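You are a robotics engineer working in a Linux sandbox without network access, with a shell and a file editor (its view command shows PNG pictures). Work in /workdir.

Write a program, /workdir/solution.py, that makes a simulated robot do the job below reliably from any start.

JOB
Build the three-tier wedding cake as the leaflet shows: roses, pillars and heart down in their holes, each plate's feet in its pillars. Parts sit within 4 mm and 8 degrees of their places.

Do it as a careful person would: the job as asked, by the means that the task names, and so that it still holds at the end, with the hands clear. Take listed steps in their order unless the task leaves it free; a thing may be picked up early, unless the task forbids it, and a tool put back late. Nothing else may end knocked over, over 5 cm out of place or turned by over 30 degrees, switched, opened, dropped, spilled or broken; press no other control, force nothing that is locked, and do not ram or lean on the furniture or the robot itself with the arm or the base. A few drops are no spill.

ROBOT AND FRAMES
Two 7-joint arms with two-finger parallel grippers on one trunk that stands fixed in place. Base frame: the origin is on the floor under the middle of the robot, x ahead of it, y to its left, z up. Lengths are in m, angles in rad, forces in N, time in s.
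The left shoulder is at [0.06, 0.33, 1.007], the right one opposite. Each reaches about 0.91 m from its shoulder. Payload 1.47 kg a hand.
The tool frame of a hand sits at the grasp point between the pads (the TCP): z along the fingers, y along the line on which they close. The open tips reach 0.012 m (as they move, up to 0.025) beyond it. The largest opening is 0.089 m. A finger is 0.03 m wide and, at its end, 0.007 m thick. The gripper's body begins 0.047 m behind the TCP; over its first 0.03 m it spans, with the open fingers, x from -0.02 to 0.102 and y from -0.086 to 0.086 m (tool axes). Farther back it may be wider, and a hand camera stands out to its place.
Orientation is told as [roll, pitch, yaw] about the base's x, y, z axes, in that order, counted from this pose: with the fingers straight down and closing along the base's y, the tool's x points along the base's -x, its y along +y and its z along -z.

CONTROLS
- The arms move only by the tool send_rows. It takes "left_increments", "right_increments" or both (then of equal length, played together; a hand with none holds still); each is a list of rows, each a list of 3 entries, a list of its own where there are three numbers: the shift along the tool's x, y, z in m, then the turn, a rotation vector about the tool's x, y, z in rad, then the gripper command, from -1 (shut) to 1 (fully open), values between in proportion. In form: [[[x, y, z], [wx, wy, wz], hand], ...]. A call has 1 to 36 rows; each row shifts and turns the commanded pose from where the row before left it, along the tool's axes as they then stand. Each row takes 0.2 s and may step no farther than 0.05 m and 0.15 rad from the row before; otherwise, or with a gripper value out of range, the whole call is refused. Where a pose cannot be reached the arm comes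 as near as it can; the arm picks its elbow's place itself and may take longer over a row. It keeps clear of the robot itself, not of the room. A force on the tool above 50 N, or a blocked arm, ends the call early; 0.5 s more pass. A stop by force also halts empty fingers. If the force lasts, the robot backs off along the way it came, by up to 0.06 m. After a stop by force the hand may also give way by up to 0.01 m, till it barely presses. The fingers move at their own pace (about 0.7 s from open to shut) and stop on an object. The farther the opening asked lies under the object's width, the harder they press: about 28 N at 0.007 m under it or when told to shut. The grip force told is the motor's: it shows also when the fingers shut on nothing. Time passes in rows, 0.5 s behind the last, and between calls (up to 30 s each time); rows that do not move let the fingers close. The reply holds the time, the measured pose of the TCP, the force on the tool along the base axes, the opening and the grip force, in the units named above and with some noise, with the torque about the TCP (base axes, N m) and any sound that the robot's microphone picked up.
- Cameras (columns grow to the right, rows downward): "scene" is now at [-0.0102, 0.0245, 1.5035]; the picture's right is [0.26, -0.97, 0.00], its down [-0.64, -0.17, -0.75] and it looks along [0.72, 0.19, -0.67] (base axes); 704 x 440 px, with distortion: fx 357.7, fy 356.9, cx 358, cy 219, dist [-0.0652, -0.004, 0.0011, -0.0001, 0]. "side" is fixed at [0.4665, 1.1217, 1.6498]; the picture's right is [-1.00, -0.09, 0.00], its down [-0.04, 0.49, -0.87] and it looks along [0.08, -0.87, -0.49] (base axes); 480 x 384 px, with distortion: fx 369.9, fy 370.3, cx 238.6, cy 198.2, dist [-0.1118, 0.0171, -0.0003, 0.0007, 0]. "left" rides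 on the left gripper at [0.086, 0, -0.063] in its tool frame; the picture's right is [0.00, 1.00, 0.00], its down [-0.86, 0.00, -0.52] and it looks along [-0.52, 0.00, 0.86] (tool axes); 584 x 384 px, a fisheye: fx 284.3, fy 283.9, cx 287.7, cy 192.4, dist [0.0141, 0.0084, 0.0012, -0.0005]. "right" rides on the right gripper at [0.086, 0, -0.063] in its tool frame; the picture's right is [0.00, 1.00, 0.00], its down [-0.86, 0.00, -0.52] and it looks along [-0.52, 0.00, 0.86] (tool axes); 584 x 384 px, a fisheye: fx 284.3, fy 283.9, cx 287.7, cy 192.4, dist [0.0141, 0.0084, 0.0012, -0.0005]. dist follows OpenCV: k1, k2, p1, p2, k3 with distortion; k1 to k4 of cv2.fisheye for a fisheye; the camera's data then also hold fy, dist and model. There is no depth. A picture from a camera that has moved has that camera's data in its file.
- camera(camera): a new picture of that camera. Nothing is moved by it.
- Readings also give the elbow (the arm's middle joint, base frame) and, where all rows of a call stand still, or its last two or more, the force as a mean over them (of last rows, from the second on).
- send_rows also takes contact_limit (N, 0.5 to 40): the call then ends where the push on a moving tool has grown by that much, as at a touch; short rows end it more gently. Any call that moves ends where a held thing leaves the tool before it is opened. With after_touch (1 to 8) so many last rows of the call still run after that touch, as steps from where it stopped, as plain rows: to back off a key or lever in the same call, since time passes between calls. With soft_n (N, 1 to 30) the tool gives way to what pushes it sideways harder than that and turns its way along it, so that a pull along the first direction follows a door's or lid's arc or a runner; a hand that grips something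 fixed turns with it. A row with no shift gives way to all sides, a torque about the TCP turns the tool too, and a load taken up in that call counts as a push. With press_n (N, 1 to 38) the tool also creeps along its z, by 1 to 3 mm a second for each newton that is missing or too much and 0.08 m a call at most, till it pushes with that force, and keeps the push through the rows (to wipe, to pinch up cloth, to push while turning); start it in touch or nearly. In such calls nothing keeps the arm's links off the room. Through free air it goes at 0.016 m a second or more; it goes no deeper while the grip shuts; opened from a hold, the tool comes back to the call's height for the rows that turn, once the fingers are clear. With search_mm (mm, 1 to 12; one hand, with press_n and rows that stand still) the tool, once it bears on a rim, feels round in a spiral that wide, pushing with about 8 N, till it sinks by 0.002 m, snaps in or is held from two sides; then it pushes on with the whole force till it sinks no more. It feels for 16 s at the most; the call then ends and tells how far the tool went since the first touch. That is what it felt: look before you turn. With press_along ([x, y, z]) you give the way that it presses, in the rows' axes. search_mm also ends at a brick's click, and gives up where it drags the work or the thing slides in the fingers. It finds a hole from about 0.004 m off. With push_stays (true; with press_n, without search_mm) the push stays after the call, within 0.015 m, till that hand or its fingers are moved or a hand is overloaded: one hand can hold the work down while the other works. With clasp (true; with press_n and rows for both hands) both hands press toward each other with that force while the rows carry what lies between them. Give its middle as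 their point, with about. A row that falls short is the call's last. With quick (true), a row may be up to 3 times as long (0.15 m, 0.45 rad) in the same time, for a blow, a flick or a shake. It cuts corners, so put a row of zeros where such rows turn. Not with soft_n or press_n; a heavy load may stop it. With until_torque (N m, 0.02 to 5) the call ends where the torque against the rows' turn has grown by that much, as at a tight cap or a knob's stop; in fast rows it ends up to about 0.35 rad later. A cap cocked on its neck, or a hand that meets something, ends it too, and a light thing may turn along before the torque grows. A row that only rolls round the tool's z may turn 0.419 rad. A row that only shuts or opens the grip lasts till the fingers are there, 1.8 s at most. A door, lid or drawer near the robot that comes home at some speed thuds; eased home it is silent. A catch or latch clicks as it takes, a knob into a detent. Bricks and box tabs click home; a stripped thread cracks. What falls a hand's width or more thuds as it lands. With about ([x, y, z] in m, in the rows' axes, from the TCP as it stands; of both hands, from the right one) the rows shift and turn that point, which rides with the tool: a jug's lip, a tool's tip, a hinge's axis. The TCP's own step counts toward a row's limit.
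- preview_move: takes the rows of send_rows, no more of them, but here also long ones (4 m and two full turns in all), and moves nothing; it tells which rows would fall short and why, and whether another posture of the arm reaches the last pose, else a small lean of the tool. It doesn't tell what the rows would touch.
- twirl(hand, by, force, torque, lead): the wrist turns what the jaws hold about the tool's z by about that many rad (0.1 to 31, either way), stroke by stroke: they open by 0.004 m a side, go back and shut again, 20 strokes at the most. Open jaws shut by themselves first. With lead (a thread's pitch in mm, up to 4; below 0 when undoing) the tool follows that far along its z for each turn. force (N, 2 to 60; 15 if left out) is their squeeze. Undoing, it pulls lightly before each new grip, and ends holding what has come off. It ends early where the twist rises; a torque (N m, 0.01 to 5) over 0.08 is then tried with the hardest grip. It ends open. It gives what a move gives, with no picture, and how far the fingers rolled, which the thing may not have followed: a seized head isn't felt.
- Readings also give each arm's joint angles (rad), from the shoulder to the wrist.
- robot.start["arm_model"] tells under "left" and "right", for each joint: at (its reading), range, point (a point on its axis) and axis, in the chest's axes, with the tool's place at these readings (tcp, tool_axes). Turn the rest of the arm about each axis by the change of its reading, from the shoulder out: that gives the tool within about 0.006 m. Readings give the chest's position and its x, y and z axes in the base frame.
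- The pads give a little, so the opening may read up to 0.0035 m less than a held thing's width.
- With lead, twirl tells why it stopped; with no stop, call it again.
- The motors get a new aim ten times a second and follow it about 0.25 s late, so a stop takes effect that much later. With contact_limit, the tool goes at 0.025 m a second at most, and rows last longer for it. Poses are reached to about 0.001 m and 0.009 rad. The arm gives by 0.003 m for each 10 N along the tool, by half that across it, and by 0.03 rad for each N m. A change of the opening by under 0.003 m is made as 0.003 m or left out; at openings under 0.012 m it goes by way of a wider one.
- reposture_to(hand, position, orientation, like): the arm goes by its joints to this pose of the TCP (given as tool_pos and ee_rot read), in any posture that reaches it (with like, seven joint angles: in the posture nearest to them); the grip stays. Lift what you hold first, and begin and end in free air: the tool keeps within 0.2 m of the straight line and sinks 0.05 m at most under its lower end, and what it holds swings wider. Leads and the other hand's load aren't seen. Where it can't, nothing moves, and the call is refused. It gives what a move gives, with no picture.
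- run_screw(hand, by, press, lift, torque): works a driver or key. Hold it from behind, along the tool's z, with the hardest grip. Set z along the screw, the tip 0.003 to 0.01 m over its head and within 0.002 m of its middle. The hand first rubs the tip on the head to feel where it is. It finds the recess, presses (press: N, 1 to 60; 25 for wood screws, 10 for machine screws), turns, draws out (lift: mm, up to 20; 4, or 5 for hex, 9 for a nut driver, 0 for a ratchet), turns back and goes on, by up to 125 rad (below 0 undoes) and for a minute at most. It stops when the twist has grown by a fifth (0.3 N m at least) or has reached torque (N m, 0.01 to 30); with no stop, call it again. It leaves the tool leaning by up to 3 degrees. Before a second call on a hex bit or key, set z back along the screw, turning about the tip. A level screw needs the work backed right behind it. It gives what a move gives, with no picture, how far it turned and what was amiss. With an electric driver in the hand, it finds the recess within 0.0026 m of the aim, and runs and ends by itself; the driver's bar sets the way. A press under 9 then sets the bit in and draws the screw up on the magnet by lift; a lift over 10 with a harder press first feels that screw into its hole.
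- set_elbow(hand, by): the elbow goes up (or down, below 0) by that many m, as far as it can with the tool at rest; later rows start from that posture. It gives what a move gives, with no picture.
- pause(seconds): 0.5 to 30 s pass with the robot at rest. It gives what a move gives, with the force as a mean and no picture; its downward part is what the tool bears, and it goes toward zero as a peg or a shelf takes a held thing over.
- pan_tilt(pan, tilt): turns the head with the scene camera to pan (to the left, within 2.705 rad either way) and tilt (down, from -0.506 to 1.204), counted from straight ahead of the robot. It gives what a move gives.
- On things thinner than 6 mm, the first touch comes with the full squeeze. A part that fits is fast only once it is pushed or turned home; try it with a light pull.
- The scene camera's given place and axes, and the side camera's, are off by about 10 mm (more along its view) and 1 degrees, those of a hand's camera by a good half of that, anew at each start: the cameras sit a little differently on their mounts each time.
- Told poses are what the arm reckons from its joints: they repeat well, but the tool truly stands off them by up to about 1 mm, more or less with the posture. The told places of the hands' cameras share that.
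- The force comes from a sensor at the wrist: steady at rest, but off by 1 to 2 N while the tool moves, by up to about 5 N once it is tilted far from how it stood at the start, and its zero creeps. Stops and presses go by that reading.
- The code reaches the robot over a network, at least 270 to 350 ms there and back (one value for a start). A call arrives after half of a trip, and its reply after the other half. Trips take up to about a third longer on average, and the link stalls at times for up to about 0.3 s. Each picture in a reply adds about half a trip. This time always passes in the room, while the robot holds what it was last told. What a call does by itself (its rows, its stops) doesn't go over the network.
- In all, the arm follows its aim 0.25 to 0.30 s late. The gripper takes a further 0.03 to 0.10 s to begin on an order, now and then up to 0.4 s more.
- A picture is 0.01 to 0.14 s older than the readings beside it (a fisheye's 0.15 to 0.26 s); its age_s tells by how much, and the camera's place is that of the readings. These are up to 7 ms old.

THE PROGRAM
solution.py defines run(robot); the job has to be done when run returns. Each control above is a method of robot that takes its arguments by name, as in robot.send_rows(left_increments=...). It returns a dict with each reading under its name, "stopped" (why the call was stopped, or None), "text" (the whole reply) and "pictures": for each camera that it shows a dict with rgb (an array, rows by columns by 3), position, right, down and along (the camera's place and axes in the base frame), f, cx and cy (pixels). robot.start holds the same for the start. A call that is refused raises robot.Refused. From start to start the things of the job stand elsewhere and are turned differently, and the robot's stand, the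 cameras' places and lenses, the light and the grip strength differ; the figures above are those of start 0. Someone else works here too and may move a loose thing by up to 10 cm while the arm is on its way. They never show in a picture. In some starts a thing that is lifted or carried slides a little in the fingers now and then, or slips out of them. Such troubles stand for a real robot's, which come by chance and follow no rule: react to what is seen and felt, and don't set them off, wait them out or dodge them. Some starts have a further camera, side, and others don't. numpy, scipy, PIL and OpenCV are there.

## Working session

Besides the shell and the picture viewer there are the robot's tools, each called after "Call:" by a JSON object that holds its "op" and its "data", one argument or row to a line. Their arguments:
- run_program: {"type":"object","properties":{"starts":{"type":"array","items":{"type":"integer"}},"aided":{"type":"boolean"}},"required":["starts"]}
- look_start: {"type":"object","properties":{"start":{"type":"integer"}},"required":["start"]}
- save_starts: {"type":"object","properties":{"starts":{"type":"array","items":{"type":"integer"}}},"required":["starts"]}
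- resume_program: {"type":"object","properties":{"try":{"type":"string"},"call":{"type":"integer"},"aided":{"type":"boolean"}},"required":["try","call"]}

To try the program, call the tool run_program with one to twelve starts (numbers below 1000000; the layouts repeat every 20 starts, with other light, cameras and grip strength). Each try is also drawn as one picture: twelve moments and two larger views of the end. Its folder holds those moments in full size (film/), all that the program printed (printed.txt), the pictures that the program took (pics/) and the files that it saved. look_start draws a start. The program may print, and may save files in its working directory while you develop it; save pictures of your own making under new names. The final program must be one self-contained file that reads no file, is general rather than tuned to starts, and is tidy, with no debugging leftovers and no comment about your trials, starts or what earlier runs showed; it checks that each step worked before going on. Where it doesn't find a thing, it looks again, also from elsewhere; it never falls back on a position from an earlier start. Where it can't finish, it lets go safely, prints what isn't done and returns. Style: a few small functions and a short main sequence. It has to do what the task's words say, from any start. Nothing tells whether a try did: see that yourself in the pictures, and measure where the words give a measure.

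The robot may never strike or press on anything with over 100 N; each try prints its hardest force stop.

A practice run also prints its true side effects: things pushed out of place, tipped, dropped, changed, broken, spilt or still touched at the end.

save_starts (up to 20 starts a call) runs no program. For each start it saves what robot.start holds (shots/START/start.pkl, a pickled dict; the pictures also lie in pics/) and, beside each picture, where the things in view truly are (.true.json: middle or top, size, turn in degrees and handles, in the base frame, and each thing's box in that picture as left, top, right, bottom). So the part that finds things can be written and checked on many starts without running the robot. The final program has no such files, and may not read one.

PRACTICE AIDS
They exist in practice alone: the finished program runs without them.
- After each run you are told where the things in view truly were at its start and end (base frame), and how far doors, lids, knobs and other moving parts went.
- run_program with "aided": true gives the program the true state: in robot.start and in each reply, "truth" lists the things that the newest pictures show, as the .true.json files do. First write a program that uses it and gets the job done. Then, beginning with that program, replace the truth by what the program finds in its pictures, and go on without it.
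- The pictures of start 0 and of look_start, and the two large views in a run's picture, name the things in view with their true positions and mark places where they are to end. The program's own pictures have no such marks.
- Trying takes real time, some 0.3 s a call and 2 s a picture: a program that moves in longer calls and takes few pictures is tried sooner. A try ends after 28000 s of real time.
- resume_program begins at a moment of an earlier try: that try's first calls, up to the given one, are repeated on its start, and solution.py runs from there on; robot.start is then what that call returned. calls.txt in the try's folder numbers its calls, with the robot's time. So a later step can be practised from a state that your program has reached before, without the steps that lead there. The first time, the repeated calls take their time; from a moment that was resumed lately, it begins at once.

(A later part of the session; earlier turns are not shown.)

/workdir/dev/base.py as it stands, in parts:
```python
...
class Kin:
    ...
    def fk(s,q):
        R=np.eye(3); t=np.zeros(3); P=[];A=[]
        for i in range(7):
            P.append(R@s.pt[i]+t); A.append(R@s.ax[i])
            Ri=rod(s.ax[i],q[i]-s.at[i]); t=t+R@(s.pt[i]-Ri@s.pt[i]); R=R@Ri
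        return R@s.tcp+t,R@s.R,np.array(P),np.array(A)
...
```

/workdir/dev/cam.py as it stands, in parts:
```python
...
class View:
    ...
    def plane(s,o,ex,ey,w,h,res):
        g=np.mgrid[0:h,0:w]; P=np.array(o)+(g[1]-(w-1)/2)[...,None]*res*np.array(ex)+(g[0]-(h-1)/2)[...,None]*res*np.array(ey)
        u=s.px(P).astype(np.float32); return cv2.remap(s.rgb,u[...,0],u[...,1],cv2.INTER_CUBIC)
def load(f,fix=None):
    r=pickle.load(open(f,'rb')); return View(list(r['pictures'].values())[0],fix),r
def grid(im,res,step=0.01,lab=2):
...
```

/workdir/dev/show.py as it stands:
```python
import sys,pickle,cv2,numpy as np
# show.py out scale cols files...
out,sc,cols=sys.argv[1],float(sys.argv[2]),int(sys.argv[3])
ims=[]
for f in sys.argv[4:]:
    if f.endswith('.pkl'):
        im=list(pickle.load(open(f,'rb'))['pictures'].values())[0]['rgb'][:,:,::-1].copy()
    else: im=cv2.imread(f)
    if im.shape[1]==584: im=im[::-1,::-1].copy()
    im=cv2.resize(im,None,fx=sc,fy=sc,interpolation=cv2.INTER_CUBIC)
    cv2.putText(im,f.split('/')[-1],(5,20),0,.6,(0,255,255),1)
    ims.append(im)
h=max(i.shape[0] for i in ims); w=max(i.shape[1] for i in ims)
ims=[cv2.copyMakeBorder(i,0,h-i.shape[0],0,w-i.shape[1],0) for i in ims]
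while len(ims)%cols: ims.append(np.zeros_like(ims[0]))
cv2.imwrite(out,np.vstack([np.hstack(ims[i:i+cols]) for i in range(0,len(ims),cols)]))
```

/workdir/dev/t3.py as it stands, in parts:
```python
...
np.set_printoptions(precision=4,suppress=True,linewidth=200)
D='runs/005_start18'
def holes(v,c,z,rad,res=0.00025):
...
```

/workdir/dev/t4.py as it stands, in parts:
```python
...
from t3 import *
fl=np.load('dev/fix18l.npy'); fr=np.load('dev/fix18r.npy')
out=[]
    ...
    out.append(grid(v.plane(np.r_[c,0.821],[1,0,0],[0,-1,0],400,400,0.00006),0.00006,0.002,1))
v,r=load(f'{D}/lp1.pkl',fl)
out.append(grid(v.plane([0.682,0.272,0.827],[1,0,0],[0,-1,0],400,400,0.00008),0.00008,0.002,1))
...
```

```bash
cd /workdir; ls runs; grep -h -E "track|refused|STOP" runs/01*/printed.txt | head -40
```

```text
002_start1
003_start18
004_start18
005_start18
006_start18
007_start18
008_start18
008_start4
009_start18
009_start4
010_start0
010_start11
010_start13
010_start2
010_start3
010_start6
010_start7
010_start9
track [0.7  0.   0.92] [-0.2  0.7 -0.5] [-0.0019  0.0013 -0.0014] dict_keys([])
track [0.7  0.   0.89] [-0.2 -0.2 -0.1] [-0.001  -0.0005 -0.0014] dict_keys([])
track [0.7  0.   0.87] [-0.1  0.1  0.5] [-0.001  -0.0005 -0.0014] dict_keys([])
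track [0.7005 0.     0.87  ] [-0.6  0.1  0.6] [-0.001  -0.0005 -0.0014] dict_keys([])
track [0.701 0.    0.87 ] [-0.2  0.3  0.5] [-0.001  -0.0005 -0.0014] dict_keys([])
track [0.701 0.001 0.89 ] [-0.3  0.   0.3] [-0.001  -0.0005 -0.0014] dict_keys([])
track [0.701 0.001 0.87 ] [-0.4 -0.2  0.5] [-0.001  -0.0005 -0.0014] dict_keys([])
track [0.7  0.   0.92] [ 0.5 -0.7  0.6] [ 0.0006  0.0013 -0.0021] dict_keys([])
track [0.7  0.   0.89] [-0.1  0.2 -0.7] [0.0011 0.0004 0.0019] dict_keys([])
track [0.7  0.   0.87] [-0.2 -0.3 -0.2] [ 0.0019 -0.0014  0.0019] dict_keys([])
track [0.7005 0.     0.87  ] [-0.8 -0.3  0. ] [ 0.0019 -0.0014  0.0019] dict_keys([])
track [0.701 0.    0.87 ] [-0.1 -0.2  0.1] [ 0.0019 -0.0014  0.0019] dict_keys([])
track [0.701 0.001 0.89 ] [ 0.  -0.5  0.1] [0.0011 0.0004 0.0019] dict_keys([])
track [0.701 0.001 0.87 ] [-0.3  0.1  0.2] [ 0.0019 -0.0014  0.0019] dict_keys([])
track [0.7  0.   0.92] [ 0.5 -0.9  0.3] [ 0.0015 -0.0005 -0.0021] dict_keys([])
track [0.7  0.   0.89] [-0.1  0.1  0.5] [ 0.0015 -0.0005 -0.0021] dict_keys([])
track [0.7  0.   0.87] [-0.2 -0.2  0.4] [ 0.0015 -0.0005 -0.0021] dict_keys([])
track [0.7005 0.     0.87  ] [-0.8 -0.2  0.5] [ 0.0015 -0.0005 -0.0021] dict_keys([])
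track [0.701 0.    0.87 ] [-0.2 -0.   0.6] [ 0.0015 -0.0005 -0.0021] dict_keys([])
track [0.701 0.001 0.89 ] [-0.2  0.1 -0.4] [ 0.0011  0.0004 -0.0021] dict_keys([])
track [0.701 0.001 0.87 ] [-0.5 -0.4 -0.1] [ 0.0019 -0.0014 -0.0021] dict_keys([])
track [0.7  0.   0.92] [-0.2 -0.8 -0.1] [ 0.0013  0.0027 -0.0015] dict_keys([])
track [0.7  0.   0.89] [0.1 0.3 0.2] [ 0.0013  0.0027 -0.0015] dict_keys([])
track [0.7  0.   0.87] [0.  0.4 0.3] [ 0.0013  0.0027 -0.0015] dict_keys([])
track [0.7005 0.     0.87  ] [-0.5  0.3  0.6] [ 0.0013  0.0027 -0.0015] dict_keys([])
track [0.701 0.    0.87 ] [0.2 0.2 0.2] [ 0.0013  0.0027 -0.0015] dict_keys([])
track [0.701 0.001 0.89 ] [ 0.2 -0.1  0.5] [ 0.0013  0.0027 -0.0015] dict_keys([])
track [0.701 0.001 0.87 ] [-0.5 -0.1  0.2] [ 0.0017  0.0018 -0.0005] dict_keys([])
track [0.7  0.   0.92] [ 0.1 -0.2  0.2] [-0.0043  0.0024 -0.0058] dict_keys([])
track [0.7  0.   0.89] [ 0.3 -0.4  0.3] [-0.0038  0.0026  0.002 ] dict_keys([])
track [0.7  0.   0.87] [ 0.1 -0.4 -0.1] [-0.0038  0.0026  0.002 ] dict_keys([])
track [0.7005 0.     0.87  ] [-0.4 -0.4  0.2] [-0.0038  0.0026  0.002 ] dict_keys([])
track [0.701 0.    0.87 ] [-1.  -0.4  0.1] [-0.0038  0.0026  0.002 ] dict_keys([])
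track [0.701 0.001 0.89 ] [-0.4  0.   0.5] [-0.0038  0.0026  0.003 ] dict_keys([])
track [0.701 0.001 0.87 ] [-1.3 -0.7  0.3] [-0.0038  0.0026  0.002 ] dict_keys([])
track [0.7  0.   0.92] [ 0.1 -0.   0.2] [-0.0012  0.0027  0.0003] dict_keys([])
track [0.7  0.   0.89] [0.7 0.8 0. ] [0.0002 0.0022 0.0019] dict_keys([])
track [0.7  0.   0.87] [-0.1 -0.2  0.5] [-0.0006  0.004   0.0019] dict_keys([])
track [0.7005 0.     0.87  ] [-0.7 -0.2  0.2] [-0.0006  0.004   0.0019] dict_keys([])
track [0.701 0.    0.87 ] [-0.1 -0.2  0.3] [-0.0006  0.004   0.0019] dict_keys([])
```

```bash
cd /workdir; cat > dev/t8.py <<'EOF'
import sys; sys.path.insert(0,'dev')
from t3 import *
D='runs/010_start0'
for a in 'lr':
  for n in ['o0','o1']+['c%d'%i for i in range(8)]:
    v,r=load(f'{D}/{a}{n}.pkl'); H,_=holes(v,np.array([0.777,0.056]),0.821,0.11)
    B=H[H[:,3]>0.011] if len(H) else H
    print(a,n,len(H),len(B),B[:,:2].mean(0) if len(B) else '',r['arm'][0])
EOF
python dev/t8.py; grep -n "^left" runs/010_start0/printed.txt | cut -c1-200
```

```text
l o0 9 4 [0.7759 0.0575] [0.6005 0.4001 0.9597]
l o1 9 4 [0.7791 0.0604] [0.5704 0.1503 0.9403]
l c0 9 4 [0.7827 0.0653] [ 0.6167 -0.0111  0.906 ]
l c1 11 4 [0.7777 0.0626] [0.6383 0.0571 0.8822]
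l c2 9 4 [0.7836 0.0589] [0.668  0.1066 0.8903]
l c3 9 4 [0.78   0.0608] [0.6783 0.1015 0.8809]
l c4 9 4 [0.776  0.0632] [0.6677 0.1062 0.8909]
l c5 11 4 [0.7788 0.062 ] [0.6514 0.1143 0.8945]
l c6 11 4 [0.7945 0.0483] [0.701  0.1636 0.8758]
l c7 10 4 [0.7898 0.0495] [0.7257 0.2224 0.9069]
r o0 4 2 [0.7872 0.0294] [ 0.6001 -0.3999  0.9595]
r o1 9 4 [0.7969 0.0525] [ 0.5701 -0.1494  0.9398]
r c0 10 4 [0.7928 0.0482] [0.6175 0.1236 0.9062]
r c1 9 4 [0.7958 0.0475] [0.6384 0.0563 0.8824]
r c2 9 4 [0.7906 0.0525] [0.6674 0.0049 0.8912]
r c3 9 4 [0.7927 0.0506] [0.6781 0.0101 0.8812]
r c4 9 4 [0.7938 0.0483] [0.6676 0.0045 0.8904]
r c5 9 4 [0.7935 0.0515] [ 0.651  -0.003   0.8945]
r c6 9 4 [0.7922 0.0545] [ 0.7013 -0.0519  0.8758]
r c7 9 4 [0.7932 0.0531] [ 0.7255 -0.1098  0.9055]
1:left hop [0.6  0.4  0.96] ik [-0.29  0.06 -0.03  2.54 -0.61 -0.47  0.37] 0.0 got [-0.532  0.059  0.229  2.548 -0.557 -0.463  0.316] [ 0.5  0.1 -0.3] None 3.3
3:left hop [0.57 0.15 0.94] ik [ 0.51  0.17  0.02  2.59  0.49 -0.7  -0.21] 0.0 got [ 0.483  0.168  0.047  2.587  0.496 -0.698 -0.216] [0.4 0.3 0.3] None 10.8
4:left hop [ 0.617 -0.012  0.906] ik [ 0.79  0.46 -0.17  2.18  0.28 -0.45 -0.08] 0.0 got [ 0.782  0.461 -0.159  2.175  0.298 -0.447 -0.091] [ 0.1  0.5 -0.2] None 13.6
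5:left hop [0.638 0.056 0.882] ik [ 0.83  0.69 -0.1   2.01  0.98 -0.8  -0.36] 0.0 got [ 0.827  0.691 -0.094  2.023  0.962 -0.806 -0.347] [-0.1  1.1 -0.1] None 16.0
6:left hop [0.668 0.107 0.891] ik [ 0.41  0.54 -0.16  2.2  -0.3  -0.67 -0.47] 0.0 got [ 0.379  0.536 -0.124  2.203 -0.283 -0.663 -0.497] [ 0.3  0.  -0.7] None 19.9
7:left hop [0.678 0.102 0.881] ik [ 0.21  0.53  0.1   2.15 -0.19 -0.5   0.04] 0.0 got [ 0.192  0.534  0.12   2.152 -0.168 -0.496  0.019] [ 0.2 -0.6  0.4] None 22.1
8:left hop [0.668 0.107 0.891] ik [ 0.05  0.54  0.3   2.22 -0.06 -0.64  0.55] 0.0 got [ 0.042  0.545  0.305  2.22  -0.059 -0.634  0.548] [-0.3 -1.  -0.1] None 24.3
9:left hop [0.651 0.115 0.895] ik [ 0.27  0.72  0.02  2.23 -0.16 -1.17  0.02] 0.0 got [ 0.272  0.717  0.016  2.232 -0.157 -1.166  0.019] [ 0.  -0.3 -0.3] None 26.6
10:left hop [0.701 0.164 0.875] ik [-0.97  1.29  1.22  1.98 -0.52  0.02 -0.93] 0.0 got [-0.963  1.285  1.22   1.988 -0.508  0.016 -0.935] [-0.5 -0.2  0.7] None 29.7
11:left hop [0.726 0.222 0.906] ik [-0.48  0.61  0.56  2.05 -0.52 -0.33 -0.01] 0.0 got [-0.475  0.606  0.552  2.044 -0.534 -0.326  0.007] [0.  0.1 0.7] None 32.4
12:left gap 0.0448 0.1
13:left hop [0.671 0.293 0.867] ik [ 0.15  0.47 -0.04  2.33  0.14 -0.62 -0.03] 0.0 got [ 0.138  0.475 -0.033  2.328  0.134 -0.621 -0.031] [ 0.1 -0.1 -0.3] None 36.3
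14:left hop [0.606 0.355 0.86 ] ik [-0.1   0.38  0.01  2.56 -0.1  -0.76  0.02] 0.0 got [-0.065  0.38  -0.03   2.562 -0.115 -0.761  0.04 ] [-0.2  0.1 -0.2] None 38.2
15:left hop [0.6  0.4  0.96] ik [-0.29  0.06 -0.03  2.54 -0.61 -0.47  0.37] 0.0 got [-0.312  0.056  0.     2.541 -0.597 -0.463  0.361] [ 0.2 -0.5  0.6] None 40.5/workdir/dev/t3.py:9: RuntimeWarning: invalid value encountered in divide
  dk=1-im/bg; k,lab,st,ce=cv2.connectedComponentsWithStats((dk>0.27).astype(np.uint8)); out=[]
```

View /workdir/runs/010_start0/film.png

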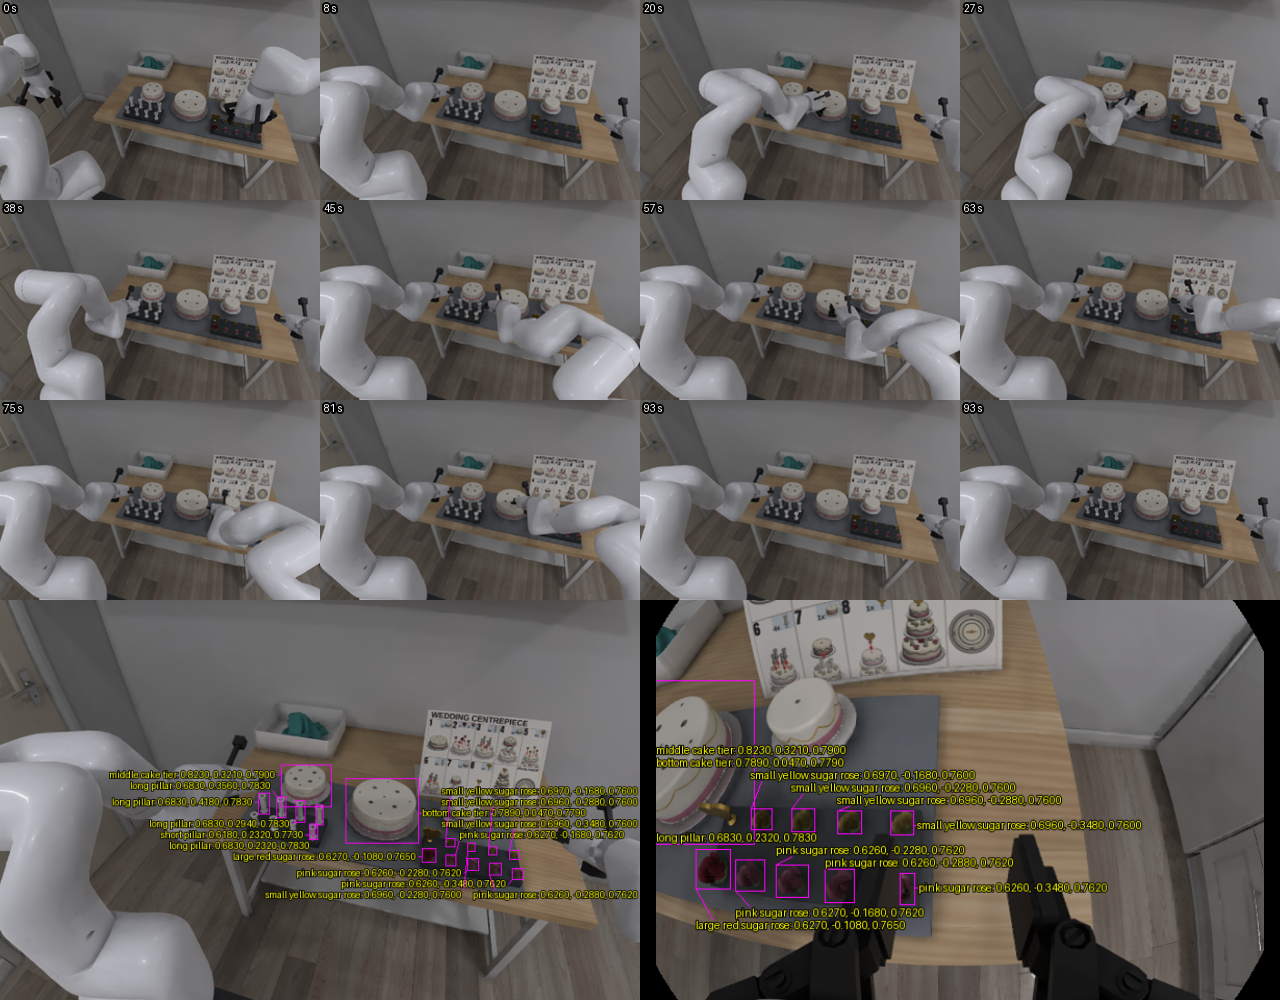

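```bash
cd /workdir; cat > dev/t9.py <<'EOF'
import sys; sys.path.insert(0,'dev')
from base import *
np.set_printoptions(precision=3,suppress=True,linewidth=200)
st=pickle.load(open('shots/0/start.pkl','rb')); K=Kin(st,'left')
a=np.array([0.272,0.717,0.016,2.232,-0.157,-1.166,0.019]); b=np.array([-0.963,1.285,1.22,1.988,-0.508,0.016,-0.935])
for t in np.linspace(0,1,7):
    p,R,_,_=K.fk(a+(b-a)*t); print(p,[p+R@[-.015,s*.045,.012] for s in(1,-1)])
EOF
python dev/t9.py; python dev/show.py dev/m.png 0.8 4 $(for s in 0 2 3 6 7 9 11 13; do echo runs/010_start$s/ro0.pkl runs/010_start$s/rh1.pkl; done)
```

```text
[0.651 0.114 0.894] [array([0.64 , 0.07 , 0.877]), array([0.678, 0.151, 0.877])]
[0.652 0.114 0.817] [array([0.635, 0.072, 0.798]), array([0.677, 0.152, 0.799])]
[0.646 0.108 0.767] [array([0.624, 0.069, 0.749]), array([0.672, 0.144, 0.747])]
[0.645 0.1   0.75 ] [array([0.617, 0.063, 0.734]), array([0.673, 0.133, 0.727])]
[0.655 0.099 0.765] [array([0.623, 0.065, 0.751]), array([0.686, 0.128, 0.742])]
[0.676 0.116 0.81 ] [array([0.641, 0.085, 0.795]), array([0.711, 0.141, 0.787])]
[0.701 0.162 0.876] [array([0.667, 0.133, 0.857]), array([0.74 , 0.184, 0.857])]
```

View /workdir/dev/m.png

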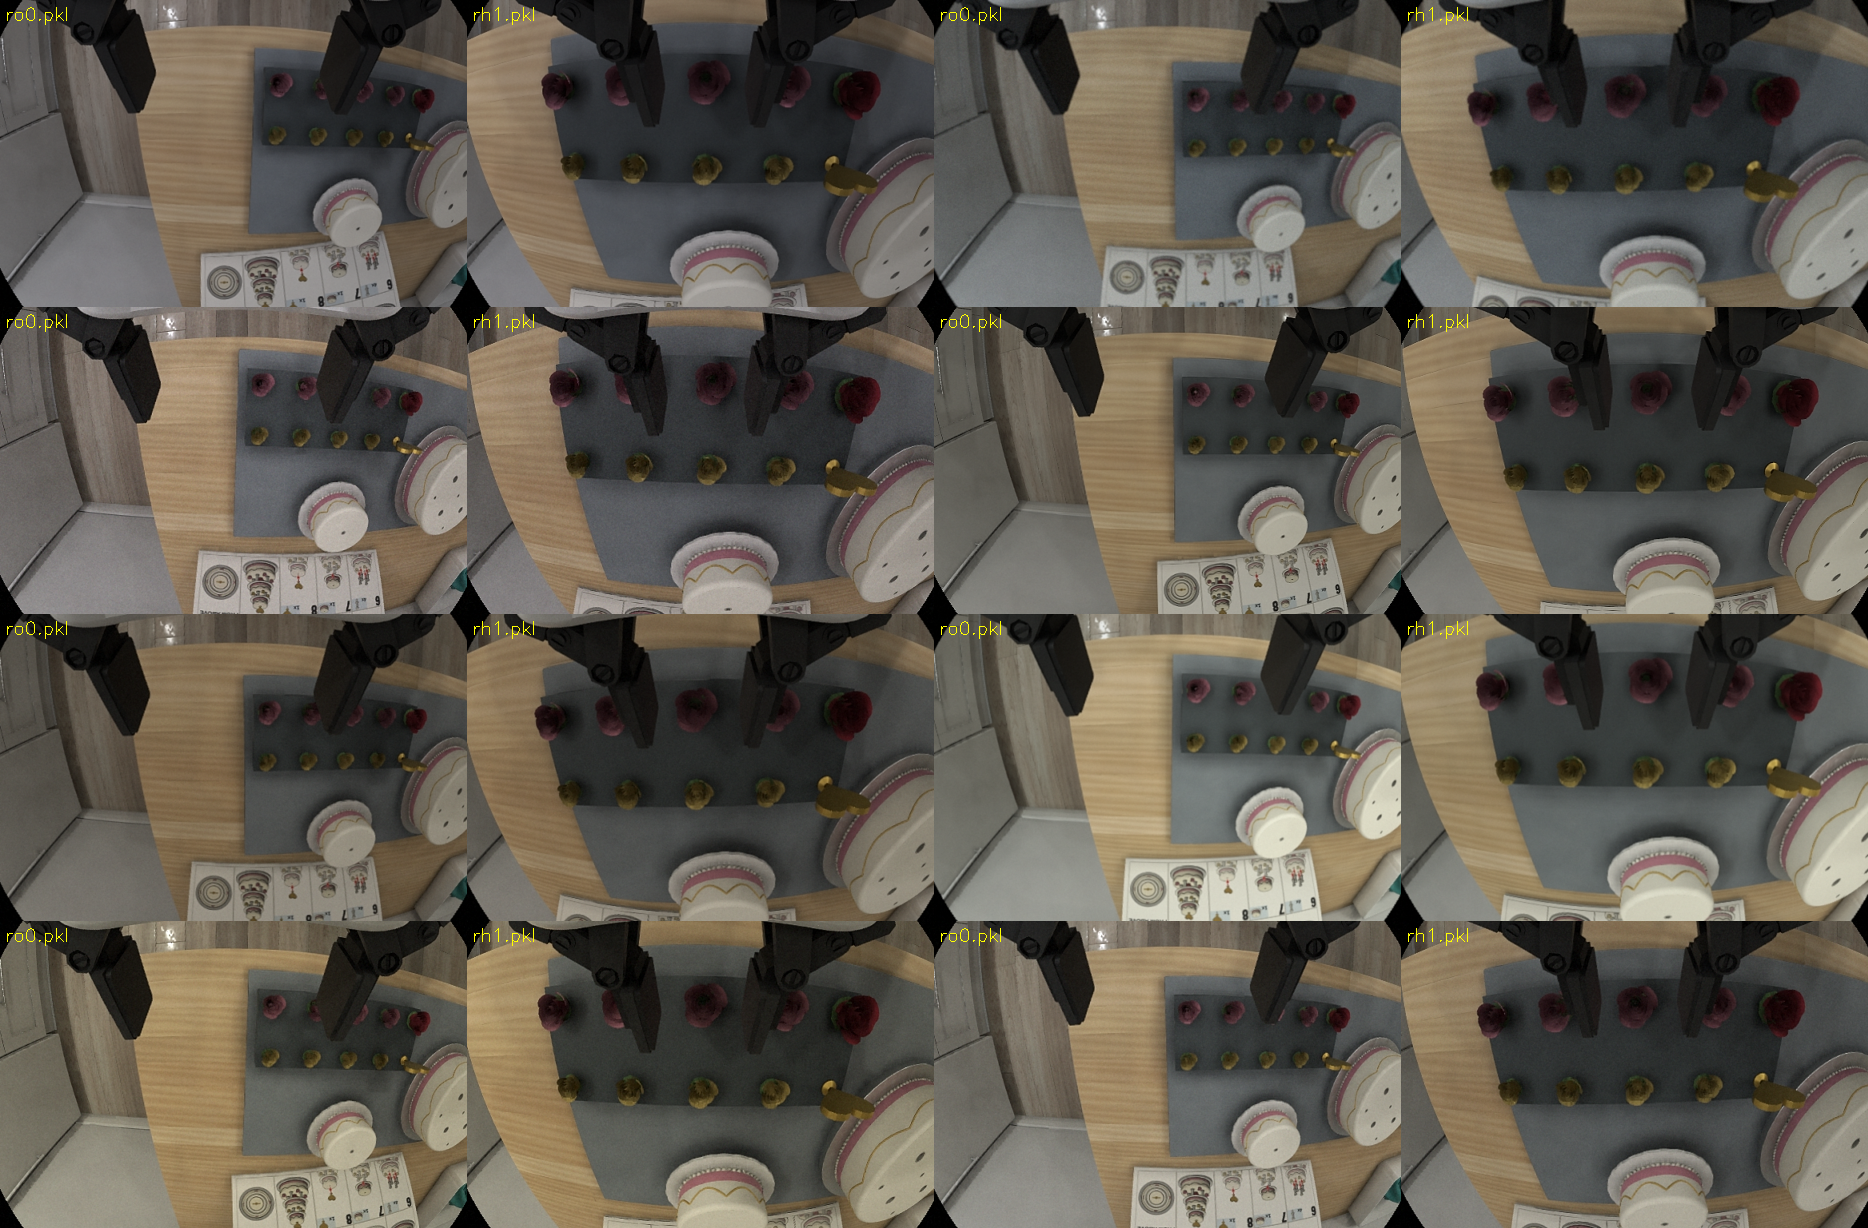

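```bash
cd /workdir; cat > dev/t10.py <<'EOF'
import sys; sys.path.insert(0,'dev')
from t3 import *
import warnings; warnings.simplefilter('ignore')
NOM={'bottom cake tier':[[.777,.035]],'middle cake tier':[[.822,.3]],'large red sugar rose':[[.627,-.13]],'pink sugar rose':[[.627,-.19-.06*i] for i in range(4)],'small yellow sugar rose':[[.697,-.19-.06*i] for i in range(4)],'long pillar':[[.682,.21+.062*i] for i in range(4)],'short pillar':[[.617,.21+.062*i] for i in range(4)]}
def layout(D):
    T=pickle.load(open(D+'/truth.pkl','rb')); A=[];B=[]
    off=np.array(T[0]['centre'][:2])-[.777,.035]
    for t in T:
        if t['name'] in NOM:
            N=np.array(NOM[t['name']]); A.append(N[np.linalg.norm(N+off-t['centre'][:2],axis=1).argmin()]); B.append(t['centre'][:2])
    A=np.array(A)@[1,1j];B=np.array(B)@[1,1j]; r=np.sum((B-B.mean())*np.conj(A-A.mean())); r/=abs(r)
    def f(p):
        z=(p[0]+1j*p[1]-A.mean())*r+B.mean(); return np.array([z.real,z.imag])
    return f,np.angle(r)
def pattern(x,y,yaw,rs,rb):
    t=np.arange(4)*np.pi/2+yaw
    return np.r_[[[0,0]],np.c_[np.cos(t),np.sin(t)]*rs,np.c_[np.cos(t+np.pi/4),np.sin(t+np.pi/4)]*rb]+[x,y]
def calib(D,a,names,c):
    V=[load(f'{D}/{a}{n}.pkl')[0] for n in names]; x=np.r_[np.zeros(6),0.821,c,0,.079,.052]
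    for it in range(2):
        obs=[]; pat=pattern(*x[7:])
        for i,v in enumerate(V):
            v=View(v.pic,x[:6]); H,_=holes(v,x[7:9],x[6],0.11)
            for h in H:
                d=np.linalg.norm(pat-h[:2],axis=1); j=d.argmin()
                if d[j]<(0.018,0.003)[it] and (h[3]>0.0105)==(j>4): obs.append((i,j,v.px(h[:3]),h[3]))
        def res(x):
            W=[View(v.pic,x[:6]) for v in V]; P=np.c_[pattern(*x[7:]),np.full(9,x[6])]
            return np.concatenate([W[i].px(P[j])-u for i,j,u,_ in obs])
        s=least_squares(res,x,loss='soft_l1',f_scale=0.5,x_scale=0.001); x=s.x
    return s,obs
if __name__=='__main__':
  np.set_printoptions(precision=1)
  for k in (0,2,3,6,7,9,11,13):
    D=f'runs/010_start{k}'; f,yaw=layout(D); c=f([.777,.035])
    for a,names,cc in (('l',['o0','o1']+['c%d'%i for i in range(6)],c),('r',['o1']+['c%d'%i for i in range(8)],c+[.012,-.009])):
        s,obs=calib(D,a,names,cc); x=s.x; np.save(f'{D}/fix{a}.npy',x[:6])
        print(k,a,len(obs),'rms %.2f'%np.sqrt(np.mean(s.fun**2)),'fix',x[:6]*1000,'z %.1f'%(x[6]*1000),'dxy',(x[7:9]-c)*1000,'yaw %.2f'%np.degrees(x[9]-yaw),'r',x[10:]*1000,'sd',np.sqrt(np.diag(np.linalg.inv(s.jac.T@s.jac)))[:9]*300)
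EOF
python dev/t10.py
```

```text
0 l 72 rms 0.20 fix [ 4.1  0.7  6.5  2.6  6.2 -4.4] z 821.1 dxy [-1.   0.2] yaw 0.09 r [78.8 51.9] sd [0.1 0.2 0.2 0.8 0.5 0.4 0.1 0.2 0.1]
0 r 81 rms 0.35 fix [ 0.6  5.1  1.1 -1.7  0.7 -7.5] z 821.0 dxy [ 9.8 -9. ] yaw -0.45 r [78.4 51.6] sd [0.2 0.2 0.2 0.9 0.7 0.4 0.1 0.1 0.1]
2 l 72 rms 0.28 fix [-0.4  0.6 -6.3  4.5  3.5  2.4] z 821.9 dxy [0.6 0.8] yaw -0.07 r [78.4 51.6] sd [0.2 0.3 0.2 1.  0.5 0.4 0.1 0.2 0.1]
2 r 80 rms 0.34 fix [ -4.6   2.9  -1.7  -5.2 -11.8  -1.5] z 820.9 dxy [ 16.5 -10.1] yaw -0.86 r [78.9 52. ] sd [0.2 0.2 0.2 1.  0.7 0.5 0.1 0.1 0.1]
3 l 72 rms 0.37 fix [  0.3   2.   -2.2  -3.8   8.  -10.1] z 823.1 dxy [-0.8 -0.6] yaw 0.05 r [78.9 51.9] sd [0.2 0.3 0.2 1.  0.5 0.4 0.2 0.2 0.1]
3 r 81 rms 0.20 fix [  0.1   3.   -7.5 -12.3   5.   -0.2] z 821.4 dxy [11.3 -7.3] yaw -0.52 r [79.4 52.3] sd [0.2 0.2 0.2 0.9 0.7 0.5 0.1 0.1 0.1]
6 l 72 rms 0.22 fix [-1.3 -3.5 11.4 -4.4 -3.2  5.8] z 821.6 dxy [-0.1 -1. ] yaw -0.13 r [79.2 52.2] sd [0.1 0.2 0.2 0.9 0.5 0.4 0.1 0.2 0.1]
6 r 81 rms 0.38 fix [ 8.   2.2 -0.5 -4.7  7.4  3.3] z 820.6 dxy [ 9.7 -9. ] yaw -0.11 r [79. 52.] sd [0.2 0.2 0.2 0.9 0.7 0.5 0.1 0.1 0.1]
7 l 72 rms 0.23 fix [-3.5  0.5  5.3  0.9 -3.7  4.2] z 821.4 dxy [ 0.6 -0.6] yaw -0.04 r [78.9 51.9] sd [0.1 0.2 0.2 0.9 0.5 0.4 0.1 0.2 0.1]
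7 r 81 rms 0.34 fix [-1.3  8.3 -0.8 -9.1 -5.8  5.4] z 822.1 dxy [ 11.8 -12. ] yaw -0.91 r [78.6 51.8] sd [0.2 0.2 0.2 0.9 0.7 0.5 0.1 0.1 0.1]
9 l 64 rms 0.29 fix [-6.9 -4.7 10.8  0.2 -4.5 -0.4] z 821.0 dxy [0.1 0.2] yaw -0.07 r [79.1 52.1] sd [0.2 0.2 0.2 0.9 0.8 0.6 0.1 0.2 0.1]
9 r 81 rms 0.30 fix [ 4.4 -0.6  4.5  1.9  2.4  8.8] z 821.3 dxy [12.6 -8.8] yaw -0.18 r [78.7 51.8] sd [0.2 0.2 0.2 0.9 0.7 0.5 0.1 0.1 0.1]
11 l 72 rms 0.23 fix [ 0.  -0.9 -5.8  2.2  2.3 -4.5] z 821.6 dxy [0.2 0.6] yaw -0.03 r [79. 52.] sd [0.2 0.3 0.2 1.  0.5 0.4 0.1 0.2 0.1]
11 r 81 rms 0.30 fix [ -0.6   5.8  -1.1  -4.   -4.8 -10. ] z 821.2 dxy [15.3 -8.6] yaw -0.88 r [79.4 52.3] sd [0.2 0.2 0.2 0.9 0.7 0.5 0.1 0.1 0.1]
13 l 72 rms 0.23 fix [ -2.4   2.3 -13.7   2.8  -6.3  -1.3] z 821.3 dxy [1.8 1.9] yaw 0.12 r [79.2 52.1] sd [0.2 0.3 0.2 1.  0.5 0.4 0.2 0.2 0.1]
13 r 81 rms 0.21 fix [ 2.3 -2.  -5.  -1.7 -6.   6. ] z 821.7 dxy [11.8 -9.2] yaw -0.81 r [78.8 51.8] sd [0.2 0.2 0.2 0.8 0.7 0.5 0.1 0.1 0.1]
```

```bash
cd /workdir; cat > dev/t11.py <<'EOF'
import sys; sys.path.insert(0,'dev')
from t10 import *
ims=[]
for k in (0,2,3,6,7,9,11,13):
    D=f'runs/010_start{k}'
    for a in 'lr':
        v,r=load(f'{D}/{a}c3.pkl',np.load(f'{D}/fix{a}.npy')); p,R,gap,q=r['arm']
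        res=.0002; im=v.plane(p+R@[.015,0,.0],R[:,1],-R[:,2],600,200,res); g=im.astype(float).mean(2)
        row=g[100-50:100-25].mean(0); d=np.gradient(row); y=(np.arange(600)-299.5)*res*1000
        def pk(s,lo,hi):
            m=(y>lo)&(y<hi); w=np.clip(s*d*m,0,None); w=np.clip(w-.4*w.max(),0,None); return (w*y).sum()/w.sum()
        e=pk(1,-49,-40),pk(-1,40,49); print(k,a,np.round(e,2),'mid %.2f half %.2f'%(sum(e)/2,(e[1]-e[0])/2),gap)
        ims.append(grid(im,res))
cv2.imwrite('dev/m.png',np.vstack([np.hstack(ims[i:i+2]) for i in range(0,8,2)]))
EOF
python dev/t11.py
```

```text
0 l [-43.97  41.47] mid -1.25 half 42.72 0.089
0 r [-43.42  42.69] mid -0.36 half 43.06 0.089
2 l [-43.98  40.67] mid -1.65 half 42.32 0.0888
2 r [-42.38  41.24] mid -0.57 half 41.81 0.0888
3 l [-42.46  42.25] mid -0.11 half 42.35 0.0888
3 r [-43.46  44.18] mid 0.36 half 43.82 0.0888
6 l [-43.13  43.45] mid 0.16 half 43.29 0.0888
6 r [-41.61  43.44] mid 0.92 half 42.53 0.0888
7 l [-41.84  42.97] mid 0.56 half 42.40 0.0888
7 r [-43.8   44.07] mid 0.13 half 43.93 0.0888
9 l [-42.89  41.5 ] mid -0.69 half 42.19 0.0888
9 r [-41.62  42.6 ] mid 0.49 half 42.11 0.0888
11 l [-43.82  41.53] mid -1.15 half 42.68 0.0887
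11 r [-42.14  43.7 ] mid 0.78 half 42.92 0.0887
13 l [-41.85  42.84] mid 0.50 half 42.35 0.0888
13 r [-41.99  43.72] mid 0.87 half 42.85 0.0888
```

View /workdir/dev/m.png

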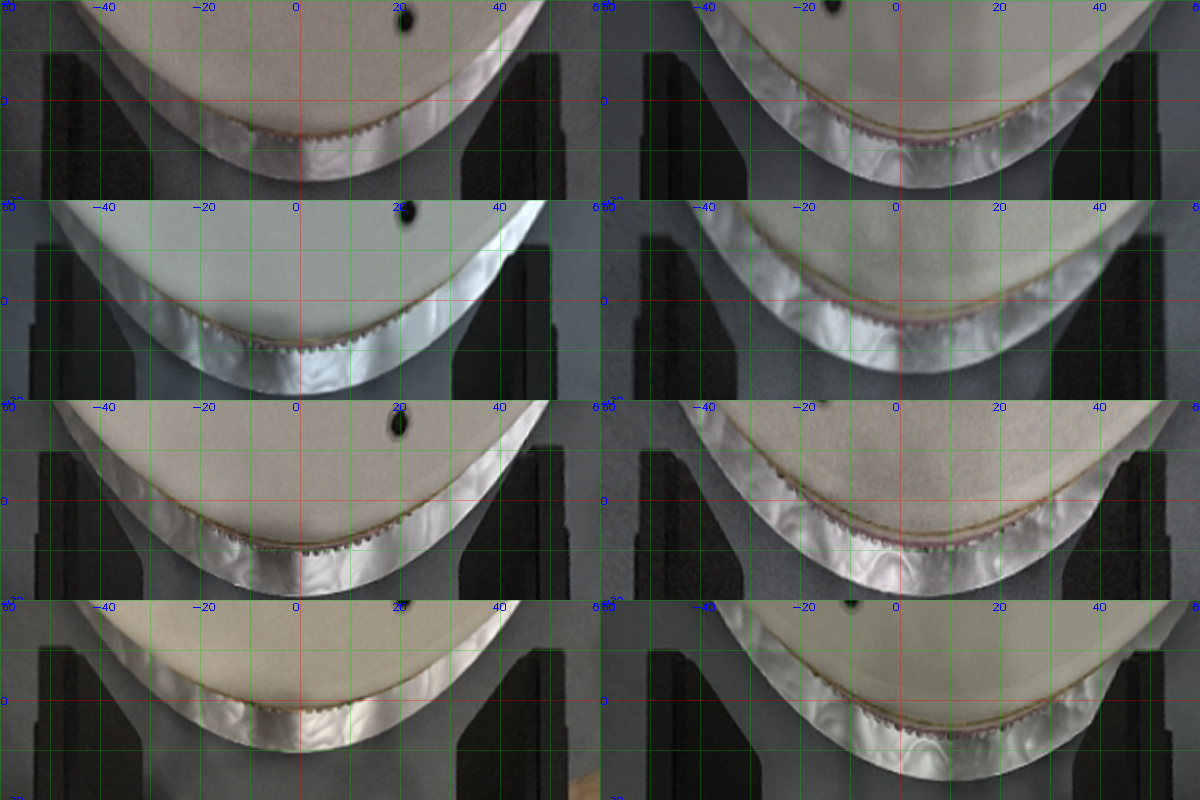

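```bash
cd /workdir; cat > dev/t12.py <<'EOF'
import sys; sys.path.insert(0,'dev')
from t10 import *
rows=[]
for k in (0,2,3,9,13):
    D=f'runs/010_start{k}'; f,yaw=layout(D); ims=[]
    for n,c,z,rad in (('rh0',[.627,-.13],.777,.021),('rh1',[.627,-.25],.773,.016),('rh2',[.697,-.31],.771,.0135),('rh3',[.697,-.13],.81,.027),('lh0',[.682,.272],.827,.013),('lh1',[.617,.334],.807,.012)):
        v,r=load(f'{D}/{n}.pkl',np.load(f'{D}/fix{n[0]}.npy')); res=.00025
        im=v.plane(np.r_[f(c),z],[0,-1,0],[-1,0,0],280,240,res)
        if n[0]=='r': im=np.clip(im*2.,0,255).astype(np.uint8)
        im=np.ascontiguousarray(im[:,:,::-1]); cv2.circle(im,(140,120),int(rad/res),(0,255,0),1); cv2.drawMarker(im,(140,120),(0,255,0)); ims.append(im)
    rows.append(np.hstack(ims))
cv2.imwrite('dev/m.png',np.vstack(rows))
EOF
python dev/t12.py
```

```text
(no output)
```

View /workdir/dev/m.png

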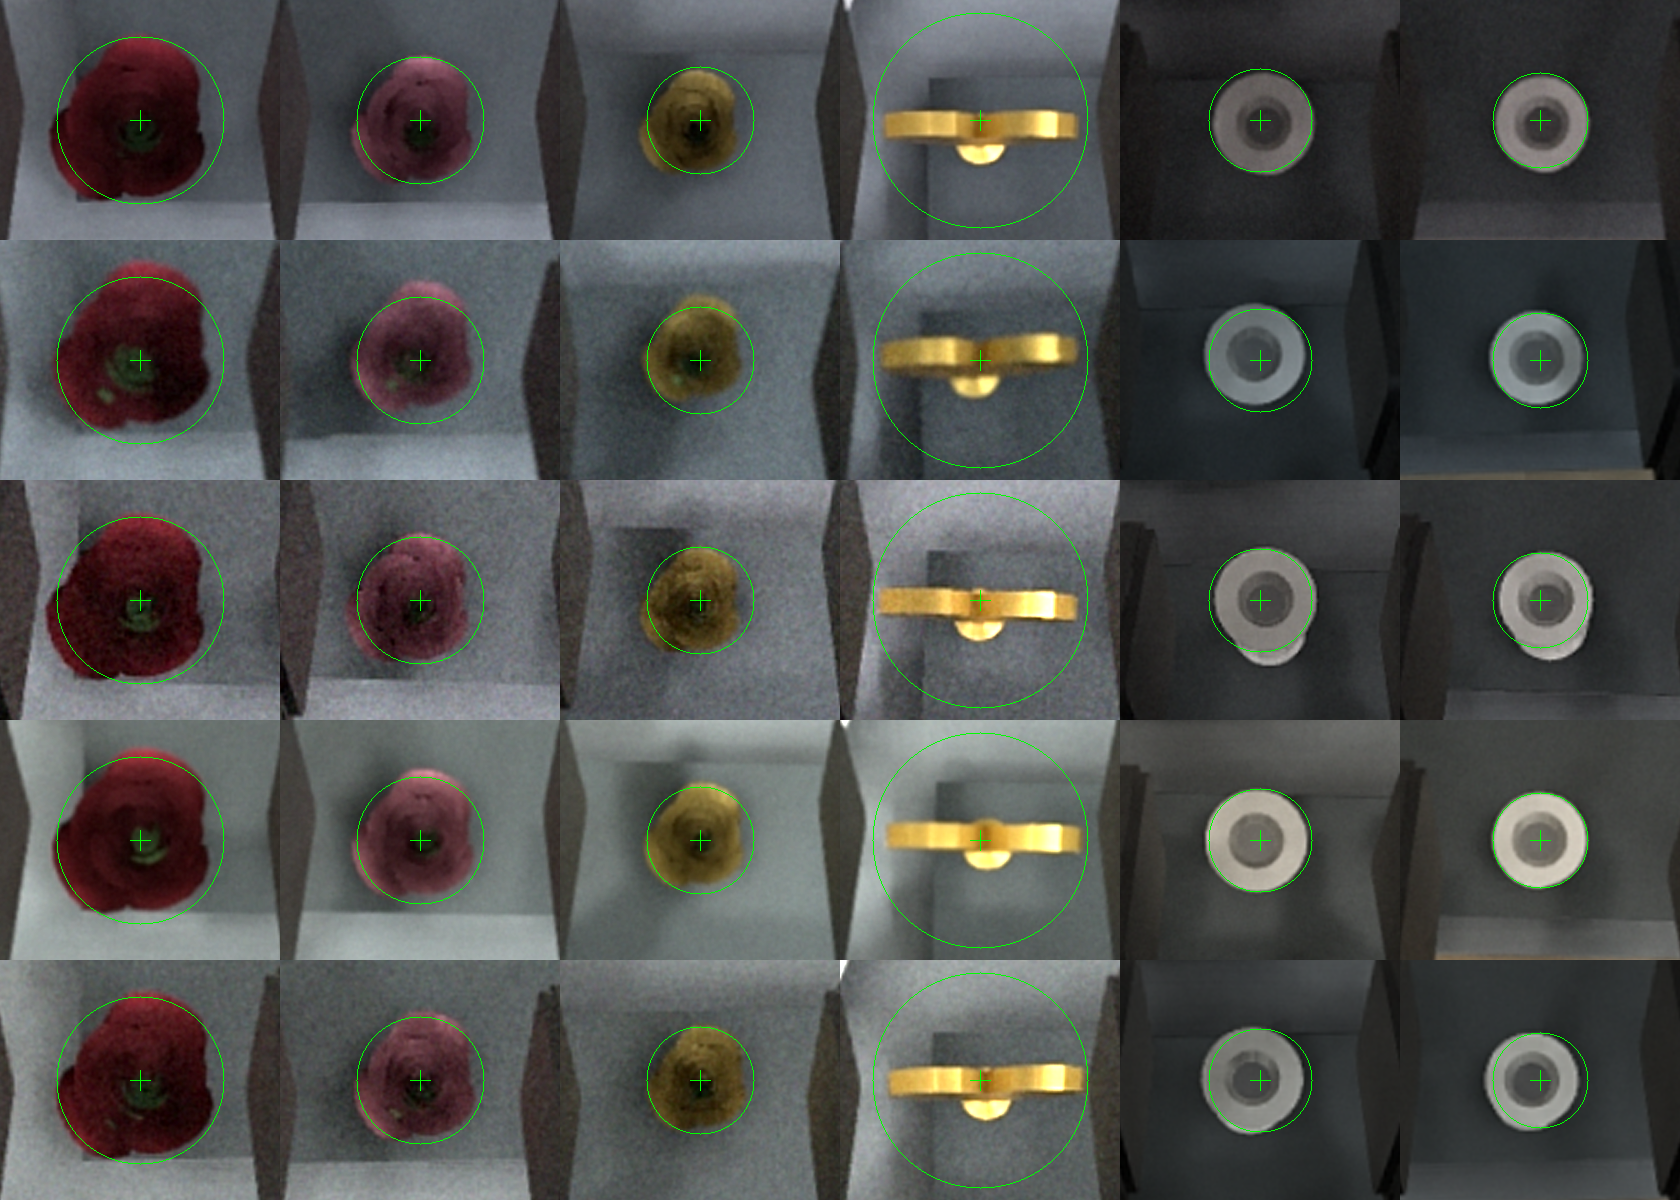

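```bash
cd /workdir; ls runs/007_start18 runs/008_start18 | grep pkl | tr '\n' ' '; cat > dev/t13.py <<'EOF'
import sys; sys.path.insert(0,'dev')
from t10 import *
def unwrap(v,c,r,z0,z1):
    t=np.radians(np.arange(0,360,.25)); z=np.arange(z1,z0,-.0004)
    P=np.stack(np.broadcast_arrays(c[0]+r*np.cos(t),c[1]+r*np.sin(t),z[:,None]),-1); u=v.px(P).astype(np.float32)
    im=cv2.remap(v.rgb,u[...,0],u[...,1],cv2.INTER_CUBIC)[:,:,::-1].copy()
    for a in range(0,360,15): cv2.putText(im,str(a),(a*4-8,10),0,.35,(255,0,0)); cv2.line(im,(a*4,12),(a*4,20),(255,0,0))
    return im
D='runs/005_start18'; ims=[]
for n in('tr0','tr1'): ims.append(unwrap(load(f'{D}/{n}.pkl',np.load('dev/fix18r.npy'))[0],[.837,-.225],.045,.755,.825))
ims.append(unwrap(load(f'{D}/lp1.pkl',np.load('dev/fix18l.npy'))[0],[.822,.3],.068,.755,.83))
ims.append(unwrap(load(f'{D}/pk1.pkl',np.load('dev/fix18r.npy'))[0],[.837,-.225],.045,.755,.825))
v=load('runs/009_start18/m8.pkl')[0]; a=cv2.resize(np.rot90(v.rgb[:,:,::-1],1 if v.R[2,0]>0 else 3)[240:370],None,fx=3.75,fy=3.75,interpolation=2)
cv2.imwrite('dev/m.png',np.vstack(ims+[a]))
EOF
python dev/t13.py
```

```text
m0.pkl m1.pkl m2.pkl m4.pkl m5.pkl m7.pkl m8.pkl m9.pkl ms.pkl t0.pkl t1.pkl t2.pkl t4.pkl t5.pkl t7.pkl t8.pkl t9.pkl ts.pkl m1.pkl m2.pkl m3.pkl m4.pkl m5.pkl m6.pkl 
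```

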